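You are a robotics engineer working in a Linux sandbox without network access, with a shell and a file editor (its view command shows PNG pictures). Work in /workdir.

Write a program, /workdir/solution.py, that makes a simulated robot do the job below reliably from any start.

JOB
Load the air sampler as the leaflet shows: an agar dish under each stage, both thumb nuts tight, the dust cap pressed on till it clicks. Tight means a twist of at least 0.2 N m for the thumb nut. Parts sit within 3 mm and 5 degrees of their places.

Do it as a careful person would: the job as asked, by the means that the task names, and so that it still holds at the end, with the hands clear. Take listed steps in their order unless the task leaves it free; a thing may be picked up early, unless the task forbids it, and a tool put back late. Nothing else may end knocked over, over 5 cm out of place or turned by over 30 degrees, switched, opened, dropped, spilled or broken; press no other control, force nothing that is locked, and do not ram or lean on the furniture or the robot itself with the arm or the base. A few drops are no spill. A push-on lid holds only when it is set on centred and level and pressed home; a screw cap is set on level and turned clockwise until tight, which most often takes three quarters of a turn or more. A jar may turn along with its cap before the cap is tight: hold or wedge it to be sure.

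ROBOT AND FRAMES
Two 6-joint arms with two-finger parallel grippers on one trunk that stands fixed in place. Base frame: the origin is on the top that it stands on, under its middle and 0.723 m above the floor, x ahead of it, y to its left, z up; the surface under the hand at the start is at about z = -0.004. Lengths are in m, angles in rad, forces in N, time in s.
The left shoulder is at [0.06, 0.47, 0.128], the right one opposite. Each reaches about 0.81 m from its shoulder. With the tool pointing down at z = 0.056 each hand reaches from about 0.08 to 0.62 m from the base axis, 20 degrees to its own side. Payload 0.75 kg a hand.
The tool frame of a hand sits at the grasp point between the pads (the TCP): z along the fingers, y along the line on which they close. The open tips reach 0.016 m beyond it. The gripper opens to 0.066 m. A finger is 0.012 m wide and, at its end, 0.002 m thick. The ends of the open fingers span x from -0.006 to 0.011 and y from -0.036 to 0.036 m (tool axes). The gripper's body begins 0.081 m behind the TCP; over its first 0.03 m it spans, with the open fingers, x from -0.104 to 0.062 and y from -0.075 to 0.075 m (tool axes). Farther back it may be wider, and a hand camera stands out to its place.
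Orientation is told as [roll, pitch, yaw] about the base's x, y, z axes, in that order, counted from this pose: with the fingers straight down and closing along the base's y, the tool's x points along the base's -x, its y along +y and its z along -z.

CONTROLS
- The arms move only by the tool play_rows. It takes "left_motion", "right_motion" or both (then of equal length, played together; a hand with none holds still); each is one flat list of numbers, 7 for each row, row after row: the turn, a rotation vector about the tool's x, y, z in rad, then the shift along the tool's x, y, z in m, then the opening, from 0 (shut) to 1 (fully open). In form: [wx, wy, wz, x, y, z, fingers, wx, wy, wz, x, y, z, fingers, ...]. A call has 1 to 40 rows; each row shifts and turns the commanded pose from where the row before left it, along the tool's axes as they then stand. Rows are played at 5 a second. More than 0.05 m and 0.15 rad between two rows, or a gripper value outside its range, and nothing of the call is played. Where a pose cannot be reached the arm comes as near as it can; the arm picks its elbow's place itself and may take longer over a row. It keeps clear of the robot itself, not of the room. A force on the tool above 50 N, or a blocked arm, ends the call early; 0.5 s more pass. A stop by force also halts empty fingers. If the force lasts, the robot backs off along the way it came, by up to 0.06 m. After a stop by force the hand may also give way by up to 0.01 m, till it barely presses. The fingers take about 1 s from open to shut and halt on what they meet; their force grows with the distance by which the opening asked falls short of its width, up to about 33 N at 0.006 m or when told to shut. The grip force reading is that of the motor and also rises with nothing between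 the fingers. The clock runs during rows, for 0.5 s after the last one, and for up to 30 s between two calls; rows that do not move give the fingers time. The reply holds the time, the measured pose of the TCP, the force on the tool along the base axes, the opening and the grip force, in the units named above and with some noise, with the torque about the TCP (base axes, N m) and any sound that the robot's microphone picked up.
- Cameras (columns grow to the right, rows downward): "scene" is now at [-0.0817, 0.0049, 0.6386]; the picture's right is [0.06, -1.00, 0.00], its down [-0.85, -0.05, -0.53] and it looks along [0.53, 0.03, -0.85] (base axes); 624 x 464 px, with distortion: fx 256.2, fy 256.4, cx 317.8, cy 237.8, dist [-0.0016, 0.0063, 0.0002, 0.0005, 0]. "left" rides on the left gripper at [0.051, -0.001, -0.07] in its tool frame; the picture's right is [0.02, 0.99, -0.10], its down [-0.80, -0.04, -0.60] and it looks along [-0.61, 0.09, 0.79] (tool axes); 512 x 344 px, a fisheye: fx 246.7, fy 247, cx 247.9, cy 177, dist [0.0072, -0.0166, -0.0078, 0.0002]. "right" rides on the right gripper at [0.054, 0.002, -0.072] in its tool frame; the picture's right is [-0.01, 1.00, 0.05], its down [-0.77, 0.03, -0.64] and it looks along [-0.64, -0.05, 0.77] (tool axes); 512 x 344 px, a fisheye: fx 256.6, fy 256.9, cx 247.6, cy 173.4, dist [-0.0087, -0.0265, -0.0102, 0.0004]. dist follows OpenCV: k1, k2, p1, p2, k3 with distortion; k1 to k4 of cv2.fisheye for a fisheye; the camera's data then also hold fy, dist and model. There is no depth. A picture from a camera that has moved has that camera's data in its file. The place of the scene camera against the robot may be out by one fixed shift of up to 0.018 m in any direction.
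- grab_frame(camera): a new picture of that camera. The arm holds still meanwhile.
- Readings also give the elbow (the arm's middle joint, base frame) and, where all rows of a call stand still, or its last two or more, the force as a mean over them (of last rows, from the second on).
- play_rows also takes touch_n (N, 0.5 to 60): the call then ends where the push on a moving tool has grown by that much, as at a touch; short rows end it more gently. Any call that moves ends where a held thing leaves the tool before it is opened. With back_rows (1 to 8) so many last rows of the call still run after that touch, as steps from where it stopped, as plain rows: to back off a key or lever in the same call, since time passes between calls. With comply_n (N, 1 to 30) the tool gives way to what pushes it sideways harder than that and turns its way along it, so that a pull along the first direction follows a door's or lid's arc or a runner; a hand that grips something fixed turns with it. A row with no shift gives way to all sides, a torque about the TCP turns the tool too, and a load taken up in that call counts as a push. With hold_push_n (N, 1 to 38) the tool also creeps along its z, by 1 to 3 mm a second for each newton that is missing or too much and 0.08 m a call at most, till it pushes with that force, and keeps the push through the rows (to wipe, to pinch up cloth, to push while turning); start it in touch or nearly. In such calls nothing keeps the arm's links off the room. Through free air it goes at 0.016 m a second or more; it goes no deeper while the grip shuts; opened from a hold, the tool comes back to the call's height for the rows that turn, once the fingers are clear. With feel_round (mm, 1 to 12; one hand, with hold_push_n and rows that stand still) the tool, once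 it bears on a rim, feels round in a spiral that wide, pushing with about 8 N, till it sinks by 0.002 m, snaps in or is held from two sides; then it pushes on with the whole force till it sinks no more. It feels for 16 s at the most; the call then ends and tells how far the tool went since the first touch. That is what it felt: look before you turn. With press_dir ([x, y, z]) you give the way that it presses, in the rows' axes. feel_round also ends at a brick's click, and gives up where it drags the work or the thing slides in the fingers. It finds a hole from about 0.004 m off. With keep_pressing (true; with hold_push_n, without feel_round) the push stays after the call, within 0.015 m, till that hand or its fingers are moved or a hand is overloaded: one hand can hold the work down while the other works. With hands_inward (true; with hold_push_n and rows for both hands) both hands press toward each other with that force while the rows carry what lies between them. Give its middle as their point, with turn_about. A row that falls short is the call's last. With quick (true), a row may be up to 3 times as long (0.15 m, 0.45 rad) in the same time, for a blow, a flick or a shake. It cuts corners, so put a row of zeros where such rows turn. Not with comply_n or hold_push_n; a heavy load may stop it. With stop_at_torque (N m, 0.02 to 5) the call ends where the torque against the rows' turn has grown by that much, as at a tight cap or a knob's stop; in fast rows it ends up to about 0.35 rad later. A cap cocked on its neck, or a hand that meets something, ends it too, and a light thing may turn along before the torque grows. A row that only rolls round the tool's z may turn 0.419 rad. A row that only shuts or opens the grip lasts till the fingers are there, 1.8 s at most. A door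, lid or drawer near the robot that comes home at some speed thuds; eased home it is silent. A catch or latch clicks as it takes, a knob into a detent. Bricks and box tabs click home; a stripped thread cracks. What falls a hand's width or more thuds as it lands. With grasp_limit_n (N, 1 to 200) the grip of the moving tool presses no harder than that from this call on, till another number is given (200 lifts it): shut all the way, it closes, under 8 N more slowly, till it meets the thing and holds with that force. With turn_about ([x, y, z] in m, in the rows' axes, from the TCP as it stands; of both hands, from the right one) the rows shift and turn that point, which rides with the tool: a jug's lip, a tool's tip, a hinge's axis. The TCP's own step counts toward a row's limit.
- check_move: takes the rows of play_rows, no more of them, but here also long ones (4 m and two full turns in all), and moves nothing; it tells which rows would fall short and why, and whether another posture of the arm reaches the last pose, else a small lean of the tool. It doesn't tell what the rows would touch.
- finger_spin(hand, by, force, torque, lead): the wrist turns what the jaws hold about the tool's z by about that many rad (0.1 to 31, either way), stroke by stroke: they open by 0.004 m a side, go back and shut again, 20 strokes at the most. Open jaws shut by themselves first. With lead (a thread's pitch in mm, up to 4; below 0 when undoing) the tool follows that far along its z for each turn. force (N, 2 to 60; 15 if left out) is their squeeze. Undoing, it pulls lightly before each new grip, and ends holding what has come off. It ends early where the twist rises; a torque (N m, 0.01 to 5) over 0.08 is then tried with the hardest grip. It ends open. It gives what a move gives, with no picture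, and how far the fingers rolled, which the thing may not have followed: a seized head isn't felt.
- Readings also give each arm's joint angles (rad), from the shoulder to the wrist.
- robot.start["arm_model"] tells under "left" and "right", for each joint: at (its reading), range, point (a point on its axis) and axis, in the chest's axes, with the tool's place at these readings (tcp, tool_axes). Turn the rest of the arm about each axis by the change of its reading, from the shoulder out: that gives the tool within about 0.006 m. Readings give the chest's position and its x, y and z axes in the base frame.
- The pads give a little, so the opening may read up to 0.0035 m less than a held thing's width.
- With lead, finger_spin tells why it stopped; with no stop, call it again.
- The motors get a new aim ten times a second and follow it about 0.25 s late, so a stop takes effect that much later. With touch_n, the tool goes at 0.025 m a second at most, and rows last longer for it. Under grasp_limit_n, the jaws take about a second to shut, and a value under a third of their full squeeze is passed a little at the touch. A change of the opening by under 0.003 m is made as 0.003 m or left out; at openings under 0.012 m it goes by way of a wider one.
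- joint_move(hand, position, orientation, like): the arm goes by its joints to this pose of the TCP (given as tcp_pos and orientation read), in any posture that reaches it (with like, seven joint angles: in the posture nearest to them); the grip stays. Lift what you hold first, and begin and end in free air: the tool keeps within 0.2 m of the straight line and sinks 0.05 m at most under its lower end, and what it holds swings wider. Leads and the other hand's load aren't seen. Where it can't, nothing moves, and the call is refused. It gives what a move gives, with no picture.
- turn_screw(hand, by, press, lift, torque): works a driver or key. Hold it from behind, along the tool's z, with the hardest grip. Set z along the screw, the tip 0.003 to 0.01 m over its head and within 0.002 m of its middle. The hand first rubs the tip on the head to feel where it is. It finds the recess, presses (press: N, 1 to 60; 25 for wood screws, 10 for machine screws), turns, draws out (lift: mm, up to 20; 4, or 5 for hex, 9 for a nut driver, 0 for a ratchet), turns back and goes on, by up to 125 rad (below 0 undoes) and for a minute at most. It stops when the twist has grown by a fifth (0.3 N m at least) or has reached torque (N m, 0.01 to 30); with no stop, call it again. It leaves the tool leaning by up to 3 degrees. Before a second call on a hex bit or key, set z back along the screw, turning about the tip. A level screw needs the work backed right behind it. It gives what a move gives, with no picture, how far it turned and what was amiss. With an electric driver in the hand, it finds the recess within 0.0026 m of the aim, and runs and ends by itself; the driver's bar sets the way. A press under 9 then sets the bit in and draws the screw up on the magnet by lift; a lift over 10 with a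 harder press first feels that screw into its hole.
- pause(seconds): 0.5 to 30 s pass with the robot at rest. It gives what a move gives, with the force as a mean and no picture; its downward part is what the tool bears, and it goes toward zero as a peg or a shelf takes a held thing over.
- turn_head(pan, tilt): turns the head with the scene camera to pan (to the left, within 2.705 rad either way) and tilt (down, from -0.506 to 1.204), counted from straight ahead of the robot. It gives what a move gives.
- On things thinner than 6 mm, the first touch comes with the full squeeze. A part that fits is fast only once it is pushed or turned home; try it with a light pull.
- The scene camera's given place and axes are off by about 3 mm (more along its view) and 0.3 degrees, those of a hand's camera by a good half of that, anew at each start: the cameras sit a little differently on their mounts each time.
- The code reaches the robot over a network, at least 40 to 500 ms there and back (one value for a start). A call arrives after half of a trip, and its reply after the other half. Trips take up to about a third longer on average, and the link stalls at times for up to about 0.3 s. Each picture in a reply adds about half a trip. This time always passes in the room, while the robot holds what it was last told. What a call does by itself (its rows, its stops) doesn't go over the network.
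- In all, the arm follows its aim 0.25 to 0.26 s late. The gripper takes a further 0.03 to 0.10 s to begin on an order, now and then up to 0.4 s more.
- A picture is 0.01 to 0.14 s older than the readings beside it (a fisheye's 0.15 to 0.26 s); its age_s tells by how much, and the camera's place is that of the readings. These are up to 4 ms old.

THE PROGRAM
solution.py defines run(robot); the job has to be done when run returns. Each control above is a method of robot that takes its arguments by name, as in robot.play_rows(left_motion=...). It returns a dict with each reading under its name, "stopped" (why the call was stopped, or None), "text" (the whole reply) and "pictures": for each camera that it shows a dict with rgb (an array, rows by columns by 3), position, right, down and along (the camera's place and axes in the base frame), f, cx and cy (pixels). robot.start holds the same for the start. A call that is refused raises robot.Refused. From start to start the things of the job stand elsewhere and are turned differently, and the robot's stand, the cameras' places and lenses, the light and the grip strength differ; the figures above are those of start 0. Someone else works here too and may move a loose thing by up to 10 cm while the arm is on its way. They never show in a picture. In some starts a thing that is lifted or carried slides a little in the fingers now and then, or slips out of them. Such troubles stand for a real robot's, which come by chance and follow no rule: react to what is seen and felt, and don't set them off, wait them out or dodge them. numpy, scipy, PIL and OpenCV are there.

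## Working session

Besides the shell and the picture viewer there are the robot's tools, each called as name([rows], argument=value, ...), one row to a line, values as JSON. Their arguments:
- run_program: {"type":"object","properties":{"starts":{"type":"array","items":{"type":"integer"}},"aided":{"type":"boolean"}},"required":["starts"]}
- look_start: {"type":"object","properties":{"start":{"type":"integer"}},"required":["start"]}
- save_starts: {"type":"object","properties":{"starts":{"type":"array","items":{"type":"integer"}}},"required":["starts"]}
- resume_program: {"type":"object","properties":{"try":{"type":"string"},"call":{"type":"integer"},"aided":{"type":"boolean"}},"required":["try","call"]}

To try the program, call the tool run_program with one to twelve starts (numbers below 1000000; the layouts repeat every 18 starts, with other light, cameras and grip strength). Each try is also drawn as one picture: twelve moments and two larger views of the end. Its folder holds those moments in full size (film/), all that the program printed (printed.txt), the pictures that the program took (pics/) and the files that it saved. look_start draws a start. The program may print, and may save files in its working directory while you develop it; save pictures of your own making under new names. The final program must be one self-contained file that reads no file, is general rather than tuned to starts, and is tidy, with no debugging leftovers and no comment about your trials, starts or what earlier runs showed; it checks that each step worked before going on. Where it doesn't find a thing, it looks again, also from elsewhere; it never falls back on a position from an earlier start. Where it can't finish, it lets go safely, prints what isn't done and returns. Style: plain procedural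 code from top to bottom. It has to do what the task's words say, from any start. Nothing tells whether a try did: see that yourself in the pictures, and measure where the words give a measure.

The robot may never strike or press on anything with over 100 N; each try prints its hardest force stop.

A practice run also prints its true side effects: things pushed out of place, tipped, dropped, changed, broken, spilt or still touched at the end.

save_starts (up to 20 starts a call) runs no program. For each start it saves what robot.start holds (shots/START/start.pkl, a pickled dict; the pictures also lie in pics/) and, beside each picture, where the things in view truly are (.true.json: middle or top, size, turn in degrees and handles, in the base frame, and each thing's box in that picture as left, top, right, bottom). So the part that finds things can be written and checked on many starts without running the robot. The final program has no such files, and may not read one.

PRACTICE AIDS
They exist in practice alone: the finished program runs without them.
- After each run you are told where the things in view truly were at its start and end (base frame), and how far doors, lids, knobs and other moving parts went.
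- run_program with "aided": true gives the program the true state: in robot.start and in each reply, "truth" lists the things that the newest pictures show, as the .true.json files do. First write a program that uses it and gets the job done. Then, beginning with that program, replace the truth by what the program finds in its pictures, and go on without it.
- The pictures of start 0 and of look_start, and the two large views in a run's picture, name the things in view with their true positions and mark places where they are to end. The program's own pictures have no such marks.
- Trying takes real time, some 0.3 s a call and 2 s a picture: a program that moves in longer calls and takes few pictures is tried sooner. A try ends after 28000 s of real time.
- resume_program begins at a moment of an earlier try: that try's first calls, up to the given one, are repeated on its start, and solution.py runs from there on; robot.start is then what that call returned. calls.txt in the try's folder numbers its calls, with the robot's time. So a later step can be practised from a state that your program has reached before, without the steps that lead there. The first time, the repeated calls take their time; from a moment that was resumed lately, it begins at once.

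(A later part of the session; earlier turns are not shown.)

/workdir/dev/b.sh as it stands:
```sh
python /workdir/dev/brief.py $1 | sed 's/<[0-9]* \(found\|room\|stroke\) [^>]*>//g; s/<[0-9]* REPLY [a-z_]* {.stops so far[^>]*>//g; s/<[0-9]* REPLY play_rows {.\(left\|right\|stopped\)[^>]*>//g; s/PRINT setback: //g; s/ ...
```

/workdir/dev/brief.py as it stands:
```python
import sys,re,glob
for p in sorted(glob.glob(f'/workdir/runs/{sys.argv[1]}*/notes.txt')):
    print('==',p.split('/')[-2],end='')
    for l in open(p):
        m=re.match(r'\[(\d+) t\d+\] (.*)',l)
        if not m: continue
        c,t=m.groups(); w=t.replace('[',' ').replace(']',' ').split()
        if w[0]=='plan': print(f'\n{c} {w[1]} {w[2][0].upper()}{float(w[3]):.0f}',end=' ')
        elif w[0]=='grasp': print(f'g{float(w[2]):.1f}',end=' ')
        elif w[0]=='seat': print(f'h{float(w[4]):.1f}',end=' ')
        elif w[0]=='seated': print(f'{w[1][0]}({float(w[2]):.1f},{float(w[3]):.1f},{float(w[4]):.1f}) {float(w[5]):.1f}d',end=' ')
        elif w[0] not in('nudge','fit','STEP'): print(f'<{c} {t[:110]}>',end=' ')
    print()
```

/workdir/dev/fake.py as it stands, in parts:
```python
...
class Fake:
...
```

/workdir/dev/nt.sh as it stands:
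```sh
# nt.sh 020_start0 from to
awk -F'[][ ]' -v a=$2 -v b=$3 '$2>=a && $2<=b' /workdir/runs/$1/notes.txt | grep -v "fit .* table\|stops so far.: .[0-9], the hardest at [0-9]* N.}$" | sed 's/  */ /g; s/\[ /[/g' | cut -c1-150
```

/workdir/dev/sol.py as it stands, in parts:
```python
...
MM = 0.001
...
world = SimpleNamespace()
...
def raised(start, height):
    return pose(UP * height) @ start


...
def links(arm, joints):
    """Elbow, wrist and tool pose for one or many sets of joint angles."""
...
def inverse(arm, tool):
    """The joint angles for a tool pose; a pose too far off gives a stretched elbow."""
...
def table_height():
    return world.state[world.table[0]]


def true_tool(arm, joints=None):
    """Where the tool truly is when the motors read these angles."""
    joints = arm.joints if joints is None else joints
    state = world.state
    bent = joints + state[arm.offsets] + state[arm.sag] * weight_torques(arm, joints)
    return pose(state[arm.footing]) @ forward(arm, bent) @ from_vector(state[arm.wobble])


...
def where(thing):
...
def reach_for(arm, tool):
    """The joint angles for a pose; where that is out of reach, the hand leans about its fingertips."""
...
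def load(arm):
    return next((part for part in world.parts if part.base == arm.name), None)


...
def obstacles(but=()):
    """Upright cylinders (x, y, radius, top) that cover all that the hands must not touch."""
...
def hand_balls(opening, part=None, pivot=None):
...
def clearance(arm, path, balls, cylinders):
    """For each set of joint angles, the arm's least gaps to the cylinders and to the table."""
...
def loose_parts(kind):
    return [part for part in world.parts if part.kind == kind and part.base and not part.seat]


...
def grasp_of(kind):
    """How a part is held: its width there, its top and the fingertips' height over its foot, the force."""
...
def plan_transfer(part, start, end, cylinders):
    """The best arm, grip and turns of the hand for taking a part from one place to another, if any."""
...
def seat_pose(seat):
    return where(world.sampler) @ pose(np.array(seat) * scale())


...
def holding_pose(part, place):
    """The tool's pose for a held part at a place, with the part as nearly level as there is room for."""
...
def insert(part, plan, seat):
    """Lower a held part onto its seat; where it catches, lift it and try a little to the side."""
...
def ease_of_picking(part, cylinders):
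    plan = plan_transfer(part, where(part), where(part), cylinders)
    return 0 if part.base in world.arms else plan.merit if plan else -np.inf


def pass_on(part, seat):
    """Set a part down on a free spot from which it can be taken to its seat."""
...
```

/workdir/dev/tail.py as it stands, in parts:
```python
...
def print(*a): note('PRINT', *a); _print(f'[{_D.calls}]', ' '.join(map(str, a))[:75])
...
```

run_program(starts=[25,27,32,52,36,37,38,39,40,41,42,44], aided=true)

```text
start 25: the program ran to its end; ended at 2376 s after 1111 calls; force stops 0; side effects: none; picture: runs/032_start25/film.png
truly, at the start (base frame, m): agar dish middle [0.39, 0.313, 0.0], turned -72.0 degrees; purple sieve stage middle [0.207, -0.11, 0.006], turned -77.0 degrees; agar dish middle [0.56, 0.315, 0.0], turned 12.0 degrees; blue sieve stage middle [0.192, -0.337, 0.006], turned 164.0 degrees; agar dish middle [0.169, 0.36, 0.0], turned -20.0 degrees; green sieve stage middle [0.303, -0.108, 0.006], turned 102.0 degrees; agar dish middle [0.48, 0.368, 0.0], turned 150.0 degrees; yellow sieve stage middle [0.241, 0.019, 0.006], turned 14.0 degrees; agar dish middle [0.39, 0.219, 0.0], turned -167.0 degrees; orange sieve stage middle [0.083, -0.121, 0.006], turned 6.0 degrees; agar dish middle [0.486, -0.394, 0.0], turned 78.0 degrees; red sieve stage middle [0.412, -0.249, 0.006], turned -55.0 degrees; inlet cone middle [0.158, 0.201, 0.027], turned 161.0 degrees; clamp bar middle [0.455, -0.019, 0.0], turned -125.0 degrees; thumb nut middle [0.499, -0.292, 0.001], turned -154.0 degrees; thumb nut middle [0.369, 0.493, 0.001], turned -48.0 degrees
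truly, at the end (base frame, m): purple sieve stage middle [0.362, 0.072, 0.037], turned -77.0 degrees; blue sieve stage middle [0.362, 0.071, 0.057], turned 10.0 degrees; green sieve stage middle [0.362, 0.071, 0.077], turned 141.0 degrees; yellow sieve stage middle [0.363, 0.071, 0.097], turned 26.0 degrees; orange sieve stage middle [0.364, 0.07, 0.117], turned 45.0 degrees; red sieve stage middle [0.364, 0.07, 0.137], turned -60.0 degrees; inlet cone middle [0.364, 0.07, 0.177], turned -180.0 degrees; clamp bar middle [0.363, 0.071, 0.187], turned -90.0 degrees; thumb nut middle [0.363, -0.016, 0.2], turned 136.0 degrees; thumb nut middle [0.362, 0.158, 0.2], turned -109.0 degrees; dust cap middle [0.364, 0.07, 0.207], turned -169.0 degrees; emergency torch middle [0.388, -0.563, 0.095], turned -77.0 degrees; empty roll core middle [0.496, 0.577, 0.097], turned -151.0 degrees
[82] setback: the dish is not where it was
[474] setback: the left hand fell short
[495] setback: the left hand fell short
[516] setback: the left hand fell short
[547] setback: stopped in row 13 (left hand): the held thing left the tool; the c
[1111] the sampler is loaded
calls 1111 pics 169 t 2375.8 real 2601 cpu 137 left 0

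start 27: the program ran to its end; ended at 1623 s after 819 calls; force stops 0; side effects: none; picture: runs/032_start27/film.png
truly, at the start (base frame, m): agar dish middle [0.123, 0.336, 0.001], turned 28.0 degrees; purple sieve stage middle [0.248, 0.037, 0.007], turned 21.0 degrees; agar dish middle [0.365, -0.095, 0.001], turned 89.0 degrees; blue sieve stage middle [0.38, -0.009, 0.007], turned -32.0 degrees; agar dish middle [0.428, 0.554, 0.001], turned 64.0 degrees; green sieve stage middle [0.562, -0.133, 0.007], turned 167.0 degrees; agar dish middle [0.022, 0.338, 0.001], turned 146.0 degrees; yellow sieve stage middle [0.167, 0.17, 0.007], turned 42.0 degrees; agar dish middle [0.516, -0.069, 0.001], turned 28.0 degrees; orange sieve stage middle [0.515, -0.249, 0.007], turned -56.0 degrees; agar dish middle [0.368, 0.312, 0.001], turned -171.0 degrees; red sieve stage middle [0.214, -0.249, 0.007], turned 56.0 degrees; inlet cone middle [0.31, 0.366, 0.026], turned -82.0 degrees; clamp bar middle [0.487, 0.288, 0.001], turned 92.0 degrees; thumb nut middle [0.185, 0.56, 0.002], turned -65.0 degrees; thumb nut middle [0.224, 0.4, 0.002], turned -137.0 degrees
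truly, at the end (base frame, m): purple sieve stage middle [0.335, 0.164, 0.036], turned 104.0 degrees; blue sieve stage middle [0.335, 0.164, 0.055], turned -106.0 degrees; green sieve stage middle [0.335, 0.164, 0.073], turned 149.0 degrees; yellow sieve stage middle [0.335, 0.163, 0.092], turned 61.0 degrees; orange sieve stage middle [0.335, 0.163, 0.11], turned 25.0 degrees; red sieve stage middle [0.334, 0.163, 0.129], turned 136.0 degrees; inlet cone middle [0.335, 0.164, 0.167], turned -112.0 degrees; clamp bar middle [0.334, 0.163, 0.176], turned 93.0 degrees; thumb nut middle [0.339, 0.082, 0.189], turned -20.0 degrees; thumb nut middle [0.33, 0.244, 0.189], turned -177.0 degrees; dust cap middle [0.335, 0.164, 0.195], turned 55.0 degrees
[219] setback: stopped in row 7 (left hand): the held thing left the tool; the co
[819] the sampler is loaded
calls 819 pics 127 t 1623.4 real 2059 cpu 96 left 0

start 32: the program ran to its end; ended at 587 s after 188 calls; force stops 0; side effects: none; picture: runs/032_start32/film.png
truly, at the start (base frame, m): agar dish middle [0.223, 0.075, 0.003], turned 100.0 degrees; purple sieve stage middle [0.269, -0.14, 0.009], turned -141.0 degrees; agar dish middle [0.209, 0.462, 0.003], turned 133.0 degrees; blue sieve stage middle [0.236, -0.008, 0.009], turned -82.0 degrees; agar dish middle [0.496, 0.216, 0.003], turned 1.0 degrees; green sieve stage middle [0.152, -0.311, 0.009], turned -151.0 degrees; agar dish middle [0.413, 0.268, 0.003], turned -78.0 degrees; yellow sieve stage middle [0.289, 0.171, 0.009], turned -99.0 degrees; agar dish middle [0.342, -0.199, 0.003], turned -128.0 degrees; orange sieve stage middle [0.374, -0.439, 0.009], turned 105.0 degrees; agar dish middle [0.461, 0.401, 0.003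], turned -86.0 degrees; red sieve stage middle [0.485, -0.219, 0.009], turned 82.0 degrees; inlet cone middle [0.534, 0.144, 0.029], turned 136.0 degrees; clamp bar middle [0.515, -0.065, 0.003], turned 47.0 degrees; thumb nut middle [0.364, -0.139, 0.004], turned 140.0 degrees; thumb nut middle [0.544, -0.336, 0.004], turned -9.0 degrees
truly, at the end (base frame, m): purple sieve stage middle [0.395, 0.041, 0.039], turned -161.0 degrees; agar dish middle [0.209, 0.462, 0.003], turned 133.0 degrees; blue sieve stage middle [0.395, 0.04, 0.058], turned -102.0 degrees; agar dish middle [0.496, 0.216, 0.003], turned 1.0 degrees; green sieve stage middle [0.152, -0.311, 0.009], turned -151.0 degrees; agar dish middle [0.147, 0.076, 0.003], turned -30.0 degrees; yellow sieve stage middle [0.289, 0.171, 0.009], turned -99.0 degrees; orange sieve stage middle [0.374, -0.439, 0.009], turned 105.0 degrees; agar dish middle [0.461, 0.401, 0.003], turned -86.0 degrees; red sieve stage middle [0.485, -0.219, 0.009], turned 82.0 degrees; inlet cone middle [0.534, 0.144, 0.029], turned 136.0 degrees; clamp bar middle [0.515, -0.065, 0.003], turned 47.0 degrees; thumb nut middle [0.364, -0.139, 0.004], turned 140.0 degrees; thumb nut middle [0.544, -0.336, 0.004], turned -9.0 degrees; dust cap middle [0.307, 0.254, 0.005], turned -134.0 degrees; stretch film roll middle [0.151, 0.261, 0.174], turned 44.0 degrees
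[169] setback: no clear way for the left arm
[170] setback: no clear way for the left arm
[171] setback: no clear way for the left arm
[172] setback: no clear way for the left arm
[173] setback: no clear way for the left arm
[174] setback: no clear way for the left arm
[175] setback: no clear way for the left arm
[175] setback: no clear way for the left arm
[175] setback: no clear way for the left arm
[188] setback: no clear way for the left arm
[188] not done: dish, green stage, dish, yellow stage, dish, orange stage, dish, 
calls 188 pics 42 t 586.4 real 687 cpu 180 left 13

start 52: the program ran to its end; ended at 1568 s after 808 calls; force stops 0; side effects: none; picture: runs/032_start52/film.png
truly, at the start (base frame, m): agar dish middle [0.137, 0.224, -0.002], turned -167.0 degrees; purple sieve stage middle [0.359, -0.454, 0.003], turned 28.0 degrees; agar dish middle [0.351, 0.339, -0.002], turned 161.0 degrees; blue sieve stage middle [0.603, -0.137, 0.003], turned 144.0 degrees; agar dish middle [0.455, -0.193, -0.002], turned -63.0 degrees; green sieve stage middle [0.079, -0.285, 0.003], turned -58.0 degrees; agar dish middle [0.267, 0.216, -0.002], turned 21.0 degrees; yellow sieve stage middle [0.479, -0.406, 0.003], turned 1.0 degrees; agar dish middle [0.287, 0.158, -0.002], turned 152.0 degrees; orange sieve stage middle [0.372, -0.313, 0.003], turned -104.0 degrees; agar dish middle [0.321, 0.439, -0.002], turned 111.0 degrees; red sieve stage middle [0.281, -0.224, 0.003], turned -159.0 degrees; inlet cone middle [0.223, -0.066, 0.021], turned 32.0 degrees; clamp bar middle [0.396, 0.104, -0.003], turned 103.0 degrees; thumb nut middle [0.393, -0.011, -0.002], turned 174.0 degrees; thumb nut middle [0.116, 0.276, -0.002], turned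 -79.0 degrees
truly, at the end (base frame, m): purple sieve stage middle [0.332, 0.009, 0.03], turned 78.0 degrees; blue sieve stage middle [0.332, 0.01, 0.047], turned 97.0 degrees; green sieve stage middle [0.332, 0.01, 0.065], turned 132.0 degrees; yellow sieve stage middle [0.332, 0.009, 0.082], turned 91.0 degrees; orange sieve stage middle [0.332, 0.009, 0.099], turned -74.0 degrees; red sieve stage middle [0.332, 0.009, 0.117], turned -147.0 degrees; inlet cone middle [0.332, 0.009, 0.152], turned 32.0 degrees; clamp bar middle [0.331, 0.009, 0.16], turned 94.0 degrees; thumb nut middle [0.327, 0.081, 0.172], turned 69.0 degrees; thumb nut middle [0.337, -0.064, 0.172], turned -34.0 degrees; dust cap middle [0.332, 0.009, 0.177], turned -146.0 degrees
[35] setback: the fingers do not get round the nut
[808] the sampler is loaded
calls 808 pics 119 t 1568.2 real 2024 cpu 105 left 0

start 36: the program ran to its end; ended at 1528 s after 775 calls; force stops 0; side effects: none; picture: runs/032_start36/film.png
truly, at the start (base frame, m): agar dish middle [0.114, 0.065, 0.002], turned 2.0 degrees; purple sieve stage middle [0.415, -0.451, 0.007], turned -3.0 degrees; agar dish middle [0.296, 0.436, 0.002], turned -61.0 degrees; blue sieve stage middle [0.194, -0.203, 0.007], turned -148.0 degrees; agar dish middle [0.244, -0.155, 0.002], turned 100.0 degrees; green sieve stage middle [0.324, -0.162, 0.007], turned 38.0 degrees; agar dish middle [0.307, 0.354, 0.002], turned 105.0 degrees; yellow sieve stage middle [0.438, -0.077, 0.007], turned -76.0 degrees; agar dish middle [0.225, 0.126, 0.002], turned -53.0 degrees; orange sieve stage middle [0.112, -0.266, 0.007], turned 1.0 degrees; agar dish middle [0.431, -0.336, 0.002], turned -10.0 degrees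; red sieve stage middle [0.194, -0.101, 0.007], turned -15.0 degrees; inlet cone middle [0.576, 0.266, 0.025], turned -119.0 degrees; clamp bar middle [0.362, -0.241, 0.001], turned -171.0 degrees; thumb nut middle [0.411, 0.272, 0.002], turned -53.0 degrees; thumb nut middle [0.437, 0.096, 0.002], turned -57.0 degrees
truly, at the end (base frame, m): purple sieve stage middle [0.333, -0.03, 0.035], turned 137.0 degrees; blue sieve stage middle [0.334, -0.03, 0.052], turned -161.0 degrees; green sieve stage middle [0.334, -0.03, 0.07], turned 151.0 degrees; yellow sieve stage middle [0.334, -0.029, 0.087], turned -68.0 degrees; orange sieve stage middle [0.334, -0.029, 0.105], turned -19.0 degrees; red sieve stage middle [0.334, -0.029, 0.123], turned -35.0 degrees; inlet cone middle [0.335, -0.03, 0.159], turned -170.0 degrees; clamp bar middle [0.335, -0.029, 0.167], turned -91.0 degrees; thumb nut middle [0.333, -0.104, 0.179], turned -47.0 degrees; thumb nut middle [0.335, 0.045, 0.179], turned 60.0 degrees; dust cap middle [0.335, -0.03, 0.185], turned -158.0 degrees
[231] setback: the yellow stage is not where it was
[775] the sampler is loaded
calls 775 pics 118 t 1527.5 real 1782 cpu 90 left 0

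start 37: the program ran to its end; ended at 1882 s after 1111 calls; force stops 0; side effects: none; picture: runs/032_start37/film.png
truly, at the start (base frame, m): agar dish middle [0.479, 0.359, 0.006], turned -147.0 degrees; purple sieve stage middle [0.524, -0.037, 0.012], turned 94.0 degrees; agar dish middle [0.277, 0.093, 0.006], turned -168.0 degrees; blue sieve stage middle [0.229, 0.015, 0.012], turned -93.0 degrees; agar dish middle [0.541, 0.445, 0.006], turned 76.0 degrees; green sieve stage middle [0.159, -0.269, 0.012], turned -130.0 degrees; agar dish middle [0.357, 0.358, 0.006], turned -115.0 degrees; yellow sieve stage middle [0.486, -0.21, 0.012], turned 133.0 degrees; agar dish middle [0.136, 0.134, 0.006], turned 154.0 degrees; orange sieve stage middle [0.321, -0.249, 0.012], turned 10.0 degrees; agar dish middle [0.212, 0.226, 0.006], turned 0.0 degrees; red sieve stage middle [0.463, -0.328, 0.012], turned 119.0 degrees; inlet cone middle [0.211, 0.353, 0.035], turned -77.0 degrees; clamp bar middle [0.525, 0.15, 0.005], turned 63.0 degrees; thumb nut middle [0.417, 0.229, 0.007], turned -101.0 degrees; thumb nut middle [0.317, -0.349, 0.007], turned 44.0 degrees
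truly, at the end (base frame, m): purple sieve stage middle [0.362, 0.092, 0.046], turned 115.0 degrees; blue sieve stage middle [0.363, 0.092, 0.067], turned -156.0 degrees; green sieve stage middle [0.362, 0.092, 0.088], turned -52.0 degrees; yellow sieve stage middle [0.362, 0.092, 0.11], turned -177.0 degrees; orange sieve stage middle [0.362, 0.092, 0.131], turned 50.0 degrees; red sieve stage middle [0.362, 0.091, 0.152], turned 179.0 degrees; inlet cone middle [0.362, 0.09, 0.195], turned -87.0 degrees; clamp bar middle [0.362, 0.092, 0.206], turned 83.0 degrees; thumb nut middle [0.372, 0.174, 0.22], turned 142.0 degrees; thumb nut middle [0.353, 0.011, 0.22], turned -122.0 degrees; dust cap middle [0.362, 0.09, 0.227], turned -92.0 degrees; measuring jug middle [0.379, 0.569, 0.069], turned -174.0 degrees
[126] setback: the blue stage is not where it was
[1004] setback: the nut has not run down
[1111] the sampler is loaded
calls 1111 pics 153 t 1882.3 real 2421 cpu 109 left 0

start 38: the program ran to its end; ended at 1611 s after 753 calls; force stops 0; side effects: none; picture: runs/032_start38/film.png
truly, at the start (base frame, m): agar dish middle [0.379, 0.143, 0.006], turned -110.0 degrees; purple sieve stage middle [0.431, -0.265, 0.012], turned -142.0 degrees; agar dish middle [0.241, 0.023, 0.006], turned 114.0 degrees; blue sieve stage middle [0.087, -0.299, 0.012], turned -73.0 degrees; agar dish middle [0.535, 0.298, 0.006], turned 126.0 degrees; green sieve stage middle [0.268, -0.28, 0.012], turned -9.0 degrees; agar dish middle [0.432, 0.002, 0.006], turned 175.0 degrees; yellow sieve stage middle [0.28, -0.495, 0.012], turned 9.0 degrees; agar dish middle [0.091, 0.065, 0.006], turned -34.0 degrees; orange sieve stage middle [0.153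, -0.047, 0.012], turned -167.0 degrees; agar dish middle [0.376, 0.277, 0.006], turned 158.0 degrees; red sieve stage middle [0.391, -0.415, 0.012], turned -153.0 degrees; inlet cone middle [0.314, 0.353, 0.032], turned -150.0 degrees; clamp bar middle [0.432, -0.135, 0.006], turned 77.0 degrees; thumb nut middle [0.161, 0.017, 0.007], turned 133.0 degrees; thumb nut middle [0.235, -0.123, 0.007], turned -155.0 degrees
truly, at the end (base frame, m): purple sieve stage middle [0.342, -0.016, 0.042], turned 177.0 degrees; blue sieve stage middle [0.342, -0.017, 0.061], turned -44.0 degrees; green sieve stage middle [0.341, -0.017, 0.08], turned 72.0 degrees; yellow sieve stage middle [0.342, -0.018, 0.099], turned 139.0 degrees; orange sieve stage middle [0.342, -0.017, 0.118], turned 132.0 degrees; red sieve stage middle [0.343, -0.017, 0.137], turned -113.0 degrees; inlet cone middle [0.343, -0.017, 0.176], turned 150.0 degrees; clamp bar middle [0.342, -0.017, 0.185], turned 84.0 degrees; thumb nut middle [0.349, 0.054, 0.199], turned -151.0 degrees; thumb nut middle [0.334, -0.088, 0.199], turned -147.0 degrees; dust cap middle [0.343, -0.017, 0.204], turned -26.0 degrees
[116] setback: the blue stage is not where it was
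[753] the sampler is loaded
calls 753 pics 117 t 1610.8 real 1896 cpu 82 left 0

start 39: the program ran to its end; ended at 1849 s after 1017 calls; force stops 0; side effects: none; picture: runs/032_start39/film.png
truly, at the start (base frame, m): agar dish middle [0.464, 0.422, -0.001], turned -146.0 degrees; purple sieve stage middle [0.539, -0.269, 0.005], turned 3.0 degrees; agar dish middle [0.239, 0.226, -0.001], turned -62.0 degrees; blue sieve stage middle [0.456, -0.402, 0.005], turned -159.0 degrees; agar dish middle [0.297, 0.134, -0.001], turned 139.0 degrees; green sieve stage middle [0.396, -0.251, 0.005], turned -42.0 degrees; agar dish middle [0.641, 0.437, -0.001], turned 150.0 degrees; yellow sieve stage middle [0.243, 0.008, 0.005], turned 166.0 degrees; agar dish middle [0.542, 0.284, -0.001], turned -102.0 degrees; orange sieve stage middle [0.128, -0.176, 0.005], turned -105.0 degrees; agar dish middle [0.453, -0.311, -0.001], turned -89.0 degrees; red sieve stage middle [0.23, -0.114, 0.005], turned 90.0 degrees; inlet cone middle [0.343, 0.33, 0.026], turned -37.0 degrees; clamp bar middle [0.547, 0.009, -0.002], turned 66.0 degrees; thumb nut middle [0.202, 0.428, -0.001], turned -144.0 degrees; thumb nut middle [0.405, 0.236, -0.001], turned -133.0 degrees
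truly, at the end (base frame, m): purple sieve stage middle [0.399, 0.063, 0.037], turned -63.0 degrees; blue sieve stage middle [0.398, 0.063, 0.057], turned 140.0 degrees; green sieve stage middle [0.398, 0.063, 0.077], turned -27.0 degrees; yellow sieve stage middle [0.399, 0.062, 0.097], turned -177.0 degrees; orange sieve stage middle [0.399, 0.062, 0.118], turned -95.0 degrees; red sieve stage middle [0.4, 0.062, 0.138], turned 100.0 degrees; inlet cone middle [0.4, 0.061, 0.179], turned -56.0 degrees; clamp bar middle [0.399, 0.062, 0.188], turned 85.0 degrees; thumb nut middle [0.391, -0.023, 0.202], turned -19.0 degrees; thumb nut middle [0.406, 0.149, 0.202], turned -109.0 degrees; dust cap middle [0.4, 0.061, 0.209], turned 56.0 degrees; emergency torch middle [0.308, -0.362, 0.093], turned -4.0 degrees
[377] setback: the red stage is not where it was
[1017] the sampler is loaded
calls 1017 pics 153 t 1849.3 real 2279 cpu 97 left 0

start 40: the program ran to its end; ended at 1678 s after 781 calls; force stops 0; side effects: none; picture: runs/032_start40/film.png
truly, at the start (base frame, m): agar dish middle [0.4, 0.406, 0.0], turned -17.0 degrees; purple sieve stage middle [0.2, 0.027, 0.005], turned -51.0 degrees; agar dish middle [0.427, 0.301, 0.0], turned 8.0 degrees; blue sieve stage middle [0.553, -0.313, 0.005], turned 135.0 degrees; agar dish middle [0.064, 0.319, 0.0], turned -71.0 degrees; green sieve stage middle [0.135, -0.081, 0.005], turned 75.0 degrees; agar dish middle [0.011, 0.132, 0.0], turned 130.0 degrees; yellow sieve stage middle [0.359, -0.185, 0.005], turned 93.0 degrees; agar dish middle [0.321, 0.196, 0.0], turned 149.0 degrees; orange sieve stage middle [0.112, 0.024, 0.005], turned 88.0 degrees; agar dish middle [0.201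, 0.327, 0.0], turned -39.0 degrees; red sieve stage middle [0.346, -0.277, 0.005], turned 145.0 degrees; inlet cone middle [0.229, 0.233, 0.023], turned -65.0 degrees; clamp bar middle [0.379, 0.061, -0.001], turned -72.0 degrees; thumb nut middle [0.24, -0.068, 0.0], turned 84.0 degrees; thumb nut middle [0.278, -0.138, 0.0], turned 34.0 degrees
truly, at the end (base frame, m): purple sieve stage middle [0.296, 0.0, 0.032], turned 9.0 degrees; blue sieve stage middle [0.296, 0.0, 0.05], turned -116.0 degrees; green sieve stage middle [0.296, 0.0, 0.067], turned 104.0 degrees; yellow sieve stage middle [0.295, 0.0, 0.084], turned 173.0 degrees; orange sieve stage middle [0.295, -0.001, 0.101], turned 179.0 degrees; red sieve stage middle [0.295, -0.001, 0.119], turned 146.0 degrees; inlet cone middle [0.295, -0.001, 0.154], turned -73.0 degrees; clamp bar middle [0.296, 0.0, 0.162], turned -86.0 degrees; thumb nut middle [0.291, 0.073, 0.174], turned -7.0 degrees; thumb nut middle [0.302, -0.073, 0.174], turned -125.0 degrees; dust cap middle [0.295, -0.001, 0.179], turned -65.0 degrees; empty roll core middle [0.39, -0.437, 0.085], turned 102.0 degrees; emergency torch middle [0.529, 0.501, 0.083], turned 174.0 degrees
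[781] the sampler is loaded
calls 781 pics 126 t 1677.4 real 2119 cpu 129 left 0

start 41: the program ran to its end; ended at 1692 s after 762 calls; force stops 0; side effects: none; picture: runs/032_start41/film.png
truly, at the start (base frame, m): agar dish middle [0.274, 0.391, 0.007], turned -71.0 degrees; purple sieve stage middle [0.06, -0.31, 0.013], turned -56.0 degrees; agar dish middle [0.21, 0.299, 0.007], turned -98.0 degrees; blue sieve stage middle [0.19, -0.343, 0.013], turned -75.0 degrees; agar dish middle [0.029, 0.262, 0.007], turned -92.0 degrees; green sieve stage middle [0.274, -0.149, 0.013], turned 79.0 degrees; agar dish middle [0.472, 0.218, 0.007], turned 106.0 degrees; yellow sieve stage middle [0.248, -0.244, 0.013], turned 66.0 degrees; agar dish middle [0.125, 0.239, 0.007], turned 51.0 degrees; orange sieve stage middle [0.391, -0.164, 0.013], turned 57.0 degrees; agar dish middle [0.363, 0.203, 0.007], turned -133.0 degrees; red sieve stage middle [0.157, -0.122, 0.013], turned -85.0 degrees; inlet cone middle [0.467, 0.375, 0.034], turned 138.0 degrees; clamp bar middle [0.412, 0.061, 0.006], turned -88.0 degrees; thumb nut middle [0.018, -0.259, 0.007], turned 95.0 degrees; thumb nut middle [0.192, 0.029, 0.007], turned -50.0 degrees
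truly, at the end (base frame, m): purple sieve stage middle [0.269, 0.064, 0.045], turned -5.0 degrees; blue sieve stage middle [0.27, 0.064, 0.065], turned 134.0 degrees; green sieve stage middle [0.27, 0.064, 0.085], turned 69.0 degrees; yellow sieve stage middle [0.27, 0.064, 0.105], turned 66.0 degrees; orange sieve stage middle [0.27, 0.065, 0.125], turned 68.0 degrees; red sieve stage middle [0.271, 0.065, 0.145], turned -65.0 degrees; inlet cone middle [0.271, 0.064, 0.186], turned 118.0 degrees; clamp bar middle [0.269, 0.065, 0.196], turned -94.0 degrees; thumb nut middle [0.263, -0.02, 0.21], turned -42.0 degrees; thumb nut middle [0.276, 0.149, 0.21], turned 156.0 degrees; dust cap middle [0.271, 0.064, 0.216], turned -122.0 degrees; emergency torch middle [0.468, 0.55, 0.101], turned 43.0 degrees
[762] the sampler is loaded
calls 762 pics 114 t 1691.3 real 2110 cpu 104 left 0

start 42: the program ran to its end; ended at 1879 s after 1057 calls; force stops 0; side effects: none; picture: runs/032_start42/film.png
truly, at the start (base frame, m): agar dish middle [0.163, -0.275, 0.007], turned -149.0 degrees; purple sieve stage middle [0.371, -0.343, 0.014], turned 97.0 degrees; agar dish middle [0.101, 0.276, 0.007], turned 179.0 degrees; blue sieve stage middle [0.517, 0.011, 0.014], turned -97.0 degrees; agar dish middle [0.523, -0.089, 0.007], turned 119.0 degrees; green sieve stage middle [0.352, -0.48, 0.014], turned 174.0 degrees; agar dish middle [0.398, 0.056, 0.007], turned -27.0 degrees; yellow sieve stage middle [0.139, -0.083, 0.014], turned -175.0 degrees; agar dish middle [0.566, 0.136, 0.007], turned -151.0 degrees; orange sieve stage middle [0.243, -0.451, 0.014], turned -126.0 degrees; agar dish middle [0.284, 0.166, 0.007], turned -157.0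 degrees; red sieve stage middle [0.261, -0.347, 0.014], turned -82.0 degrees; inlet cone middle [0.245, -0.037, 0.036], turned 86.0 degrees; clamp bar middle [0.412, -0.165, 0.007], turned -105.0 degrees; thumb nut middle [0.043, -0.245, 0.008], turned 88.0 degrees; thumb nut middle [0.398, 0.197, 0.008], turned -109.0 degrees
truly, at the end (base frame, m): purple sieve stage middle [0.327, -0.117, 0.047], turned 116.0 degrees; blue sieve stage middle [0.327, -0.117, 0.069], turned -68.0 degrees; green sieve stage middle [0.327, -0.118, 0.09], turned -150.0 degrees; yellow sieve stage middle [0.327, -0.117, 0.112], turned -136.0 degrees; orange sieve stage middle [0.327, -0.117, 0.133], turned 130.0 degrees; red sieve stage middle [0.327, -0.116, 0.154], turned -67.0 degrees; inlet cone middle [0.328, -0.116, 0.198], turned -34.0 degrees; clamp bar middle [0.326, -0.118, 0.208], turned 83.0 degrees; thumb nut middle [0.316, -0.205, 0.222], turned -139.0 degrees; thumb nut middle [0.338, -0.029, 0.222], turned -1.0 degrees; dust cap middle [0.328, -0.116, 0.229], turned 63.0 degrees
[367] setback: the dish sits askew
[1057] the sampler is loaded
calls 1057 pics 154 t 1879.4 real 2277 cpu 98 left 0

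start 44: the program ran to its end; ended at 1674 s after 849 calls; force stops 0; side effects: none; picture: runs/032_start44/film.png
truly, at the start (base frame, m): agar dish middle [0.407, 0.102, 0.0], turned 84.0 degrees; purple sieve stage middle [0.383, -0.331, 0.006], turned -67.0 degrees; agar dish middle [0.49, -0.047, 0.0], turned -175.0 degrees; blue sieve stage middle [0.253, -0.584, 0.006], turned 32.0 degrees; agar dish middle [0.418, -0.02, 0.0], turned 16.0 degrees; green sieve stage middle [0.226, -0.386, 0.006], turned -179.0 degrees; agar dish middle [0.45, -0.504, 0.0], turned -122.0 degrees; yellow sieve stage middle [0.438, -0.612, 0.006], turned 87.0 degrees; agar dish middle [0.601, 0.152, 0.0], turned -116.0 degrees; orange sieve stage middle [0.343, -0.683, 0.006], turned 179.0 degrees; agar dish middle [0.317, 0.088, 0.0], turned 75.0 degrees; red sieve stage middle [0.206, -0.286, 0.006], turned 2.0 degrees; inlet cone middle [0.132, 0.263, 0.025], turned -164.0 degrees; clamp bar middle [0.525, -0.275, 0.0], turned 110.0 degrees; thumb nut middle [0.306, -0.052, 0.001], turned 1.0 degrees; thumb nut middle [0.211, -0.176, 0.001], turned -89.0 degrees
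truly, at the end (base frame, m): purple sieve stage middle [0.386, -0.177, 0.035], turned -137.0 degrees; blue sieve stage middle [0.385, -0.178, 0.054], turned 129.0 degrees; green sieve stage middle [0.386, -0.178, 0.073], turned 41.0 degrees; yellow sieve stage middle [0.386, -0.178, 0.091], turned 153.0 degrees; orange sieve stage middle [0.386, -0.177, 0.11], turned -91.0 degrees; red sieve stage middle [0.386, -0.177, 0.128], turned 11.0 degrees; inlet cone middle [0.386, -0.177, 0.167], turned 136.0 degrees; clamp bar middle [0.386, -0.177, 0.175], turned -90.0 degrees; thumb nut middle [0.385, -0.093, 0.188], turned 23.0 degrees; thumb nut middle [0.386, -0.263, 0.188], turned -163.0 degrees; dust cap middle [0.386, -0.177, 0.194], turned -114.0 degrees; empty roll core middle [0.281, 0.311, 0.096], turned -134.0 degrees
[215] setback: the green stage is not where it was
[849] the sampler is loaded
calls 849 pics 130 t 1674.2 real 1942 cpu 105 left 0
```

```bash
cd /workdir; bash dev/b.sh 032_start32 150 | tail -22; bash dev/nt.sh 032_start32 150 172 | cut -c1-160 | tail -25
```

```text
== 032_start32 
44 dish R35 g-0.7 h-0.1 T(0.7,0.3,-0.3) 0.3d 
73 purple R35 g0.1 h-0.0 T(0.3,0.3,-0.5) 0.1d 
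101 dish R14 g-0.1 h-0.3 T(0.5,0.3,-0.9) 0.8d 
129 blue R14 g0.3 h-0.2 T(0.7,0.0,-0.6) 0.8d 
156 dish L48 g-0.5 <169 no clear way for the left arm> <170 no clear way for the left arm> <171 no clear way for the left arm> <172 no clear way for t
[150 t373] nudge 3.50 [-0.2 0.5 2.5] [0.4 -0.1 0.2] F [1.9, 3.0, -2.1] bear [-18.6 2.4]
[151 t375] nudge 1.50 [0.2 -0.5 -1.7] [0.2 -0.2 -0.2] F [0.5, 1.2, -3.0] bear [-17.9 -0.8]
[152 t376] nudge 0.00 [-0.1 -0.4 5.3] [0.3 -0.2 0.1] F [1.1, 2.8, -2.8] bear [-17.6 -1.2]
[153 t378] nudge 3.50 [-0.4 -0.5 0.8] [0.3 -0.1 -0. ] F [9.7, 14.4, 0.5] bear [-16.2 -3.8]
[153 t378] seat height blue 0 -0.19 aside [0.58 0.24 0. ] held [7.99 0.03 22.66]
[156 t382] fit right purple sampler q 0.99 s 1.13 n 44 [-0.12 -0.16 0.08] [-0.45 0.01 0. ]
[156 t382] fit right blue sampler q 0.97 s 0.76 n 211 [-0.24 0.08 0.74] [-0.44 0. -0.02]
[156 t382] seated True [0.74 0.02 -0.6 ] 0.76
[156 t382] STEP 0 ('dish', (0, 0, 68.5)) cpu 31.29
[156 t382] plan dish left [48. 280. 330.] -5.41 0.00
[162 t424] fit left blue sampler q 0.95 s 1.52 n 52 [0.06 -0.87 0.18] [0.62 0.12 0.42]
[163 t427] nudge 3.90 [-0.8 0.8 2.3] [-0.2 -0.5 -0.3] F [-0.7, -1.0, 2.6] bear [-0.9 -3.6]
[164 t428] nudge 1.40 [1.2 0.9 1.5] [-0.6 -1.5 0.1] F [1.5, 0.1, 3.0] bear [-0.6 -3.2]
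[165 t430] nudge 1.30 [0.4 0.6 -0.2] [-0.6 -1.4 0.1] F [1.8, 0.3, 2.3] bear [-0.2 -2.6]
[166 t431] nudge 3.50 [0.3 0.1 2.9] [-0.8 -1.1 0.4] F [-0.1, -0.6, 3.0] bear [0.4 -3.6]
[167 t433] nudge 1.70 [-1.4 -0.1 -0.5] [-0.4 -0.8 -0. ] F [1.0, 0.5, 2.5] bear [-0.5 -4.7]
[167 t433] grasp height -0.46
[169 t438] PRINT setback: no clear way for the left arm
[169 t438] STEP 1 ('dish', (0, 0, 68.5)) cpu 58.54
[170 t444] PRINT setback: no clear way for the left arm
[170 t444] STEP 2 ('dish', (0, 0, 68.5)) cpu 71.78
[171 t460] PRINT setback: no clear way for the left arm
[171 t460] STEP 3 ('dish', (0, 0, 68.5)) cpu 84.71
[172 t475] PRINT setback: no clear way for the left arm
[172 t475] STEP 4 ('dish', (0, 0, 68.5)) cpu 97.69
```

View /workdir/runs/032_start32/film.png

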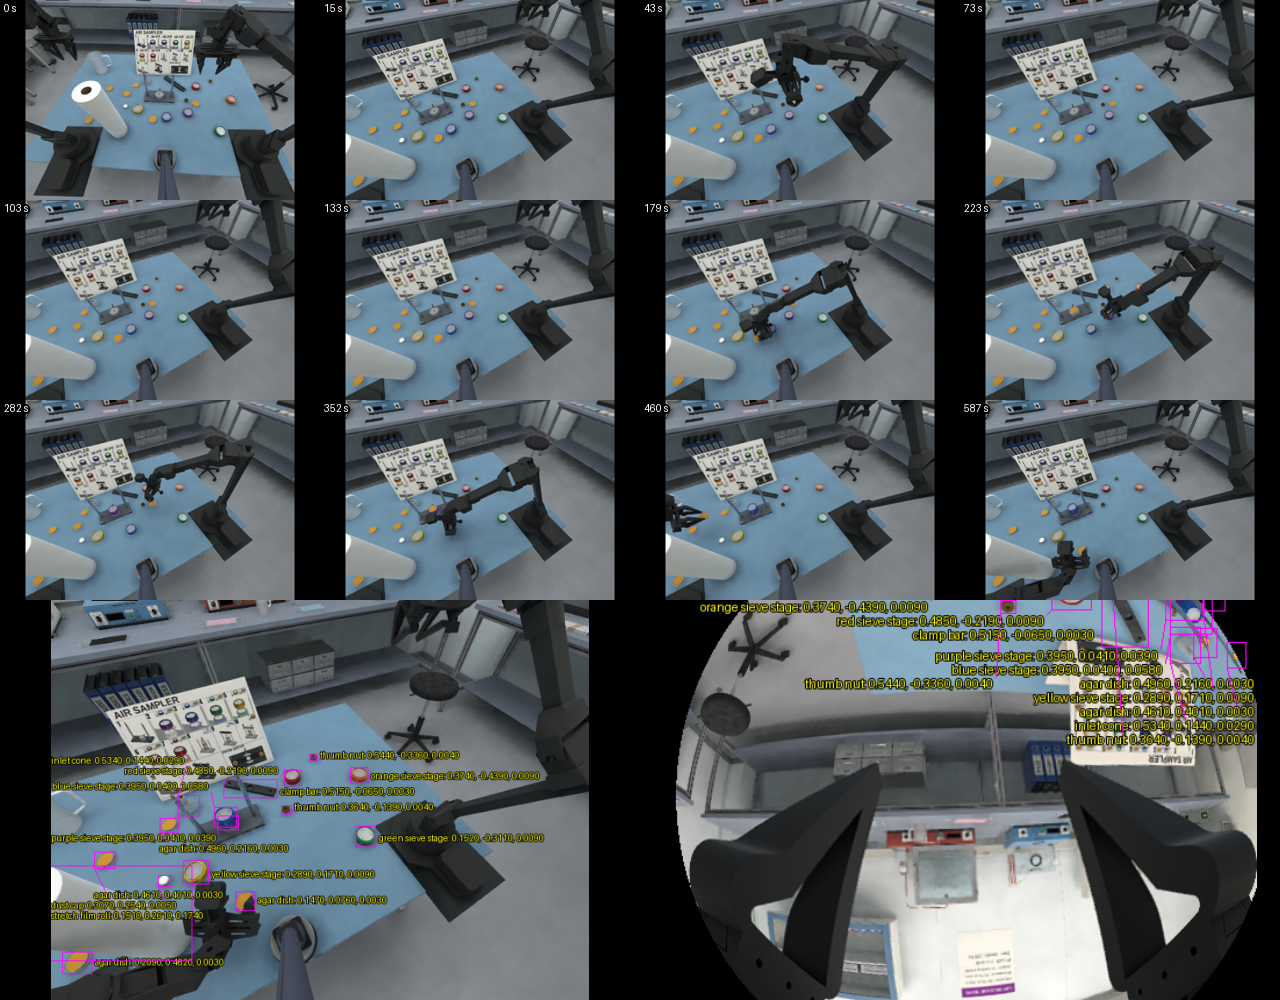

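```bash
cd /workdir && export OMP_NUM_THREADS=1 && cat dev/off.py | head -40; cat > tmp/p1.py <<'E'
import sys; sys.path.insert(0,'/workdir/dev')
from fake import *
import zlib
np.set_printoptions(precision=3,suppress=True,linewidth=200)
D=pickle.load(open('runs/032_start32/log.pkl','rb'))
pickle.dump({k:D['checks'][k] for k in D['checks']},open('tmp/c32.pkl','wb'))
print(list(D['checks']))
vars(world).clear(); vars(world).update(pickle.loads(zlib.decompress(D['checks'][169]))); world.robot=Fake()
L=world.lumps; m=norm(L[:,:2]-[0.151,0.261],axis=1)<0.2
for z in np.arange(0,0.4,0.05):
    k=m&(abs(L[:,2]-z-table_height())<0.003)
    if k.any(): print(round(z,2),L[k,:2].min(0),L[k,:2].max(0),k.sum())
print([t for t in D['truth'] if 'roll' in str(t)])
E
python tmp/p1.py; grep -h "plan " runs/031_start32/notes.txt runs/030_start32/notes.txt | cut -c1-70
```

```text
import sys; sys.path.insert(0,'/workdir/dev')
import cam; from cam import sheet, truth, survey
import sol; from sol import *
import pickle, time
sol.note=lambda *a:None
np.set_printoptions(precision=2,suppress=True,linewidth=200)
def kind(t):
    n=t['name'].split(); return n[0] if n[-1]=='stage' else n[-1]
def scales(T):
    a={t['name'].split()[-1]:t['size'] for t in T}; return a['bar'][0]/.190, (a['cone'][2]+a['stage'][2])/.08716
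def begin(s):
    L=pickle.load(open(f'/workdir/runs/{"011" if s < 12 else "012"}_start{s}/log.pkl','rb'))
    set_up(SimpleNamespace(start=L[0][1]))
def draw(view, things=None, f=2, box=None, mask=True, extra=()):
    im=view.lens['rgb'].copy()
    if mask: im[view.free<0.5]=im[view.free<0.5]//2+np.uint8([40,0,0])
    x0,y0,x1,y1=box or (0,0,im.shape[1],im.shape[0])
    im=cv2.warpAffine(im,np.array([[f,0,-x0*f],[0,f,-y0*f]],float),(int((x1-x0)*f),int((y1-y0)*f)),flags=cv2.INTER_CUBIC)
    P=list(extra)
    for t in known_things() if things is None else things:
        seen=inv(camera_pose(view))@where(t); e,_=outline(view,t,seen)
        if len(e): P+=list(normals_of(view,seen,e)[0])
    for p in P: cv2.circle(im,tuple(((p-[x0,y0])*f*16).round().astype(int)),14,(255,0,255),-1,cv2.LINE_AA,4)
    return im
def crop(view, thing, n=300, pad=12, things=None):
    seen=inv(camera_pose(view))@where(thing); e,_=outline(view,thing,seen)
    p=normals_of(view,seen,e)[0] if len(e) else project(view,seen[None,:3,3]); c=(p.max(0)+p.min(0))/2; h=(p.max(0)-p.min(0)).max()/2+pad
    return draw(view,[thing] if things is None else things,n/2/h,(c[0]-h,c[1]-h,c[0]+h+1e-3,c[1]+h+1e-3))
def from_truth(s, sd=0.0005):
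    T=truth(s); sx,sz=scales(T); z=np.median([t['foot_top_z'][0] for t in T])
    world.state[world.size]=np.log([sx,sz]); world.state[world.table]=z
    for i,v in zip([*world.size,*world.table],(0.002,0.005,0.0003)): world.doubt[i,i]=v*v
    for t in T:
        p=next(p for p in world.parts if p.kind==kind(t) and not p.base)
        p.hue=20*(p.kind=='orange')
        put(p,'table',pose([*t['centre'][:2],0],about(2,np.radians(t['yaw'])+np.pi/2)),spread_of(sd,1e-4,1e-3,0.01))
def calib(v):
    put(world.fingers,v.camera,pose(),np.full(6,1e-4)); return measure(v,world.fingers)
def logviews(path):
    L=pickle.load(open(path+'/log.pkl','rb')); set_up(SimpleNamespace(start=L[0][1])); out={}
[0, 73, 101, 129, 156, 169, 170, 171, 172, 173, 174]
0.0 [0.105 0.205] [0.195 0.31 ] 48
0.05 [0.105 0.19 ] [0.195 0.325] 46
0.1 [0.105 0.19 ] [0.195 0.325] 45
0.15 [0.105 0.19 ] [0.195 0.31 ] 39
0.2 [0.105 0.19 ] [0.195 0.295] 38
0.25 [0.12 0.19] [0.195 0.31 ] 33
0.3 [0.12 0.19] [0.195 0.31 ] 35
0.35 [0.105 0.19 ] [0.195 0.295] 35
[]
[46 t148] plan dish right [ 35. 100.   0.] -2.28 0.00
[75 t210] plan purple right [14. 20. 50.] -2.28 0.00
[110 t282] plan dish right [14. 40. 50.] -1.76 0.00
[196 t439] plan dish right [14. 50. 50.] -2.38 0.00
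[219 t486] plan dish right [14. 50. 50.] -2.37 0.00
[46 t142] plan dish right [14. 90. 50.] -2.30 0.00
[73 t204] plan purple right [35. 20.  0.] -2.29 0.00
[103 t265] plan dish right [14. 40. 50.] -1.78 0.00
[147 t350] plan blue right [14. 70. 50.] -1.77 0.00
[242 t504] plan dish left [ 42. 290. 340.] -2.83 0.00
[267 t582] plan dish right [14. 80. 50.] -1.80 0.00
[312 t672] plan green right [ 14. 200.  50.] -1.93 0.00
[348 t746] plan dish left [ 42.  30. 340.] -2.83 0.00
[375 t826] plan dish right [14. 80. 50.] -1.85 0.00
[405 t894] plan yellow right [35. 50.  0.] -2.25 0.00
[439 t956] plan dish left [ 42. 290. 250.] -2.47 0.00
[464 t1023] plan dish right [21. 70. 60.] -2.04 0.00
[498 t1093] plan orange right [21. 10. 60.] -1.97 0.00
[530 t1157] plan dish left [ 42. 200. 250.] -2.68 0.00
[555 t1223] plan dish right [21. 70. 60.] -1.76 0.00
[589 t1292] plan red right [21. 30. 60.] -1.69 0.00
[632 t1368] plan cone left [ 42. 300. 230.] -2.98 0.00
[664 t1432] plan bar right [28.   46.9  87.58] -1.77 -25.00
[700 t1502] plan nut right [ 48. 100.  60.] -2.89 0.00
[870 t1886] plan nut right [14. 20. 50.] -1.72 0.00
[1025 t2240] plan cap left [ 42. 280. 230.] -2.95 0.00
[1040 t2276] plan cap left [ 42. 280. 230.] -2.95 0.00
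[1054 t2305] plan cap left [ 42.   0. 230.] -3.98 0.00
[1074 t2353] plan cap left [ 42.   0. 230.] -3.98 0.00
```

```bash
cd /workdir && export OMP_NUM_THREADS=1 && cat > tmp/p2.py <<'E'
import sys; sys.path.insert(0,'/workdir/dev')
from fake import *
import zlib
np.set_printoptions(precision=3,suppress=True,linewidth=200)
K=pickle.load(open('tmp/c32.pkl','rb'))
def at(k): vars(world).clear(); vars(world).update(pickle.loads(zlib.decompress(K[k]))); world.robot=Fake()
if __name__=='__main__':
    at(169); arm=world.arms['left']; part=load(arm); seat=world.to_do[0][1]
    T=raised(holding_pose(part,raised(seat_pose(seat),grasp_of('dish').entry+9*MM)),0.013)
    goal=reach_for(arm,T); print(arm.joints,goal); 
    for q in (arm.joints,goal): print([x.round(3) for x in links(arm,q)[:2]])
    balls=hand_balls(arm.opening,part,inv(true_tool(arm))@where(part)); C=obstacles()
    P=np.linspace(inverse(arm,true_tool(arm)),inverse(arm,T),20); print(clearance(arm,P,balls,C)[0])
    print([clearance(arm,inverse(arm,raised(T,h))[None],balls,C)[0][0].round(3) for h in np.arange(-0.04,0.2,0.02)])
    c=C[(norm(C[:,:2]-[0.151,0.261],axis=1)<0.1)]; print(np.sort(c[:,3]))
    at(156)
    for p in loose_parts('dish'):
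        C=obstacles(but=[p]); pl=plan_transfer(p,where(p),seat_pose(seat),C); print(where(p)[:2,3],ease_of_picking(p,C),pl and (pl.merit,pl.arm.name,pl.pitch))
E
python tmp/p2.py
```

```text
[ 0.166  0.206  2.165  1.168  0.862 -2.05 ] [ 1.063  0.302  1.779 -0.993  0.497  1.344]
[array([0.178, 0.45 , 0.409]), array([0.385, 0.416, 0.194])]
[array([0.131, 0.342, 0.397]), array([0.259, 0.113, 0.25 ])]
[ 0.045  0.045  0.036  0.029  0.026  0.023  0.021  0.024  0.03   0.028  0.021  0.015  0.005 -0.003 -0.015 -0.017 -0.023 -0.035 -0.037 -0.038]
[np.float64(-0.043), np.float64(-0.037), np.float64(-0.038), np.float64(-0.036), np.float64(-0.037), np.float64(-0.033), np.float64(-0.031), np.float64(-0.024), np.float64(-0.02), np.float64(-0.017), np.float64(-0.009), np.float64(-0.001)]
[0.076 0.106 0.106 0.116 0.126 0.136 0.136 0.156 0.176 0.216 0.236 0.236 0.256 0.266 0.336 0.346 0.356 0.356 0.356 0.356 0.356 0.356 0.366 0.366 0.366 0.366 0.376 0.376 0.376 0.376 0.376 0.386 0.386
 0.386 0.386 0.386 0.386 0.386 0.386 0.386 0.386 0.386 0.386 0.386 0.386 0.386 0.386 0.386 0.386 0.386 0.386 0.386 0.386 0.386 0.386 0.386 0.386]
[0.416 0.267] -1.1004964184833406 None
[0.499 0.216] -1.1191764720720268 None
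[0.463 0.401] -1.1005630445100532 None
[0.212 0.462] -1.7812465873010739 None
```

```bash
cd /workdir && export OMP_NUM_THREADS=1 && cat > tmp/p3.py <<'E'
import sys; sys.path.insert(0,'/workdir/tmp')
from p2 import *
at(156); seat=world.to_do[0][1]; part=loose_parts('dish')[0]
pt=sol.plan_transfer
def spy(part,a,b,c):
    t=time.time(); p=pt(part,a,b,c); print('ON' if b[2,3]>0.03 else '    TO',a[:2,3] if b[2,3]>0.03 else '',p and (round(p.merit,1),p.arm.name,round(np.degrees(p.pitch))),round(time.time()-t,1),end='\n' if b[2,3]<0.03 or not p else ''); return p
sol.plan_transfer=spy; sol.look=lambda *a:(None,True); sol.grips=lambda *a:True
tv=sol.travel
def spy2(arm,goal):
    try: tv(arm,goal)
    except Setback as e:
        part=load(arm); balls=hand_balls(arm.opening,part,part and inv(true_tool(arm))@where(part)); C=obstacles()
        P=np.linspace(inverse(arm,true_tool(arm)),inverse(arm,true_tool(arm,goal)),20); print(e,arm.joints,goal,clearance(arm,P,balls,C)[0]); raise SystemExit
sol.travel=spy2
pass_on(part,seat)
E
python tmp/p3.py
```

```text
    TO  (np.float64(-1.1), 'left', 7) 0.4
ON [0.3  0.35] None 0.6
ON [0.325 0.35 ] None 0.6
ON [0.35 0.35] None 0.6
ON [0.375 0.325] None 0.6
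ON [0.375 0.35 ] None 0.6
ON [0.4   0.275] None 0.6
ON [0.4 0.3] None 0.6
ON [0.4   0.325] None 0.6
ON [0.4  0.25] None 0.6
ON [0.175 0.075] (np.float64(-2.0), 'right', 14) 0.3    TO  (np.float64(-30.2), 'left', 48) 0.8
ON [0.35  0.325] None 0.6
ON [0.15  0.075] (np.float64(-2.0), 'right', 14) 0.4    TO  (np.float64(-5.4), 'left', 48) 0.8
ON [0.2   0.075] (np.float64(-2.0), 'right', 14) 0.4    TO  None 0.8
ON [0.375 0.3  ] None 0.6
ON [0.225 0.075] (np.float64(-2.1), 'right', 14) 0.3    TO  None 0.8
ON [0.15 0.05] (np.float64(-2.1), 'right', 14) 0.4    TO  None 0.8
ON [0.225 0.1  ] (np.float64(-2.1), 'right', 14) 0.4    TO  (np.float64(-36.6), 'left', 48) 0.8
ON [0.175 0.05 ] (np.float64(-2.0), 'right', 14) 0.4    TO  None 0.8
ON [0.25  0.075] (np.float64(-2.1), 'right', 14) 0.4    TO  None 0.8
ON [0.2  0.05] (np.float64(-2.0), 'right', 14) 0.4    TO  None 0.8
ON [0.125 0.075] (np.float64(-2.2), 'right', 14) 0.4    TO  (np.float64(-7.7), 'left', 48) 0.9
no clear way for the left arm [ 0.166  0.211  2.15   1.144  0.876 -2.021] [ 1.714  0.217  2.199 -1.265  0.821  2.202] [ 0.045  0.032  0.01  -0.001 -0.01  -0.012 -0.012 -0.007 -0.007 -0.023 -0.038 -0.037 -0.04  -0.04  -0.04  -0.039 -0.035 -0.03  -0.013  0.004]
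```

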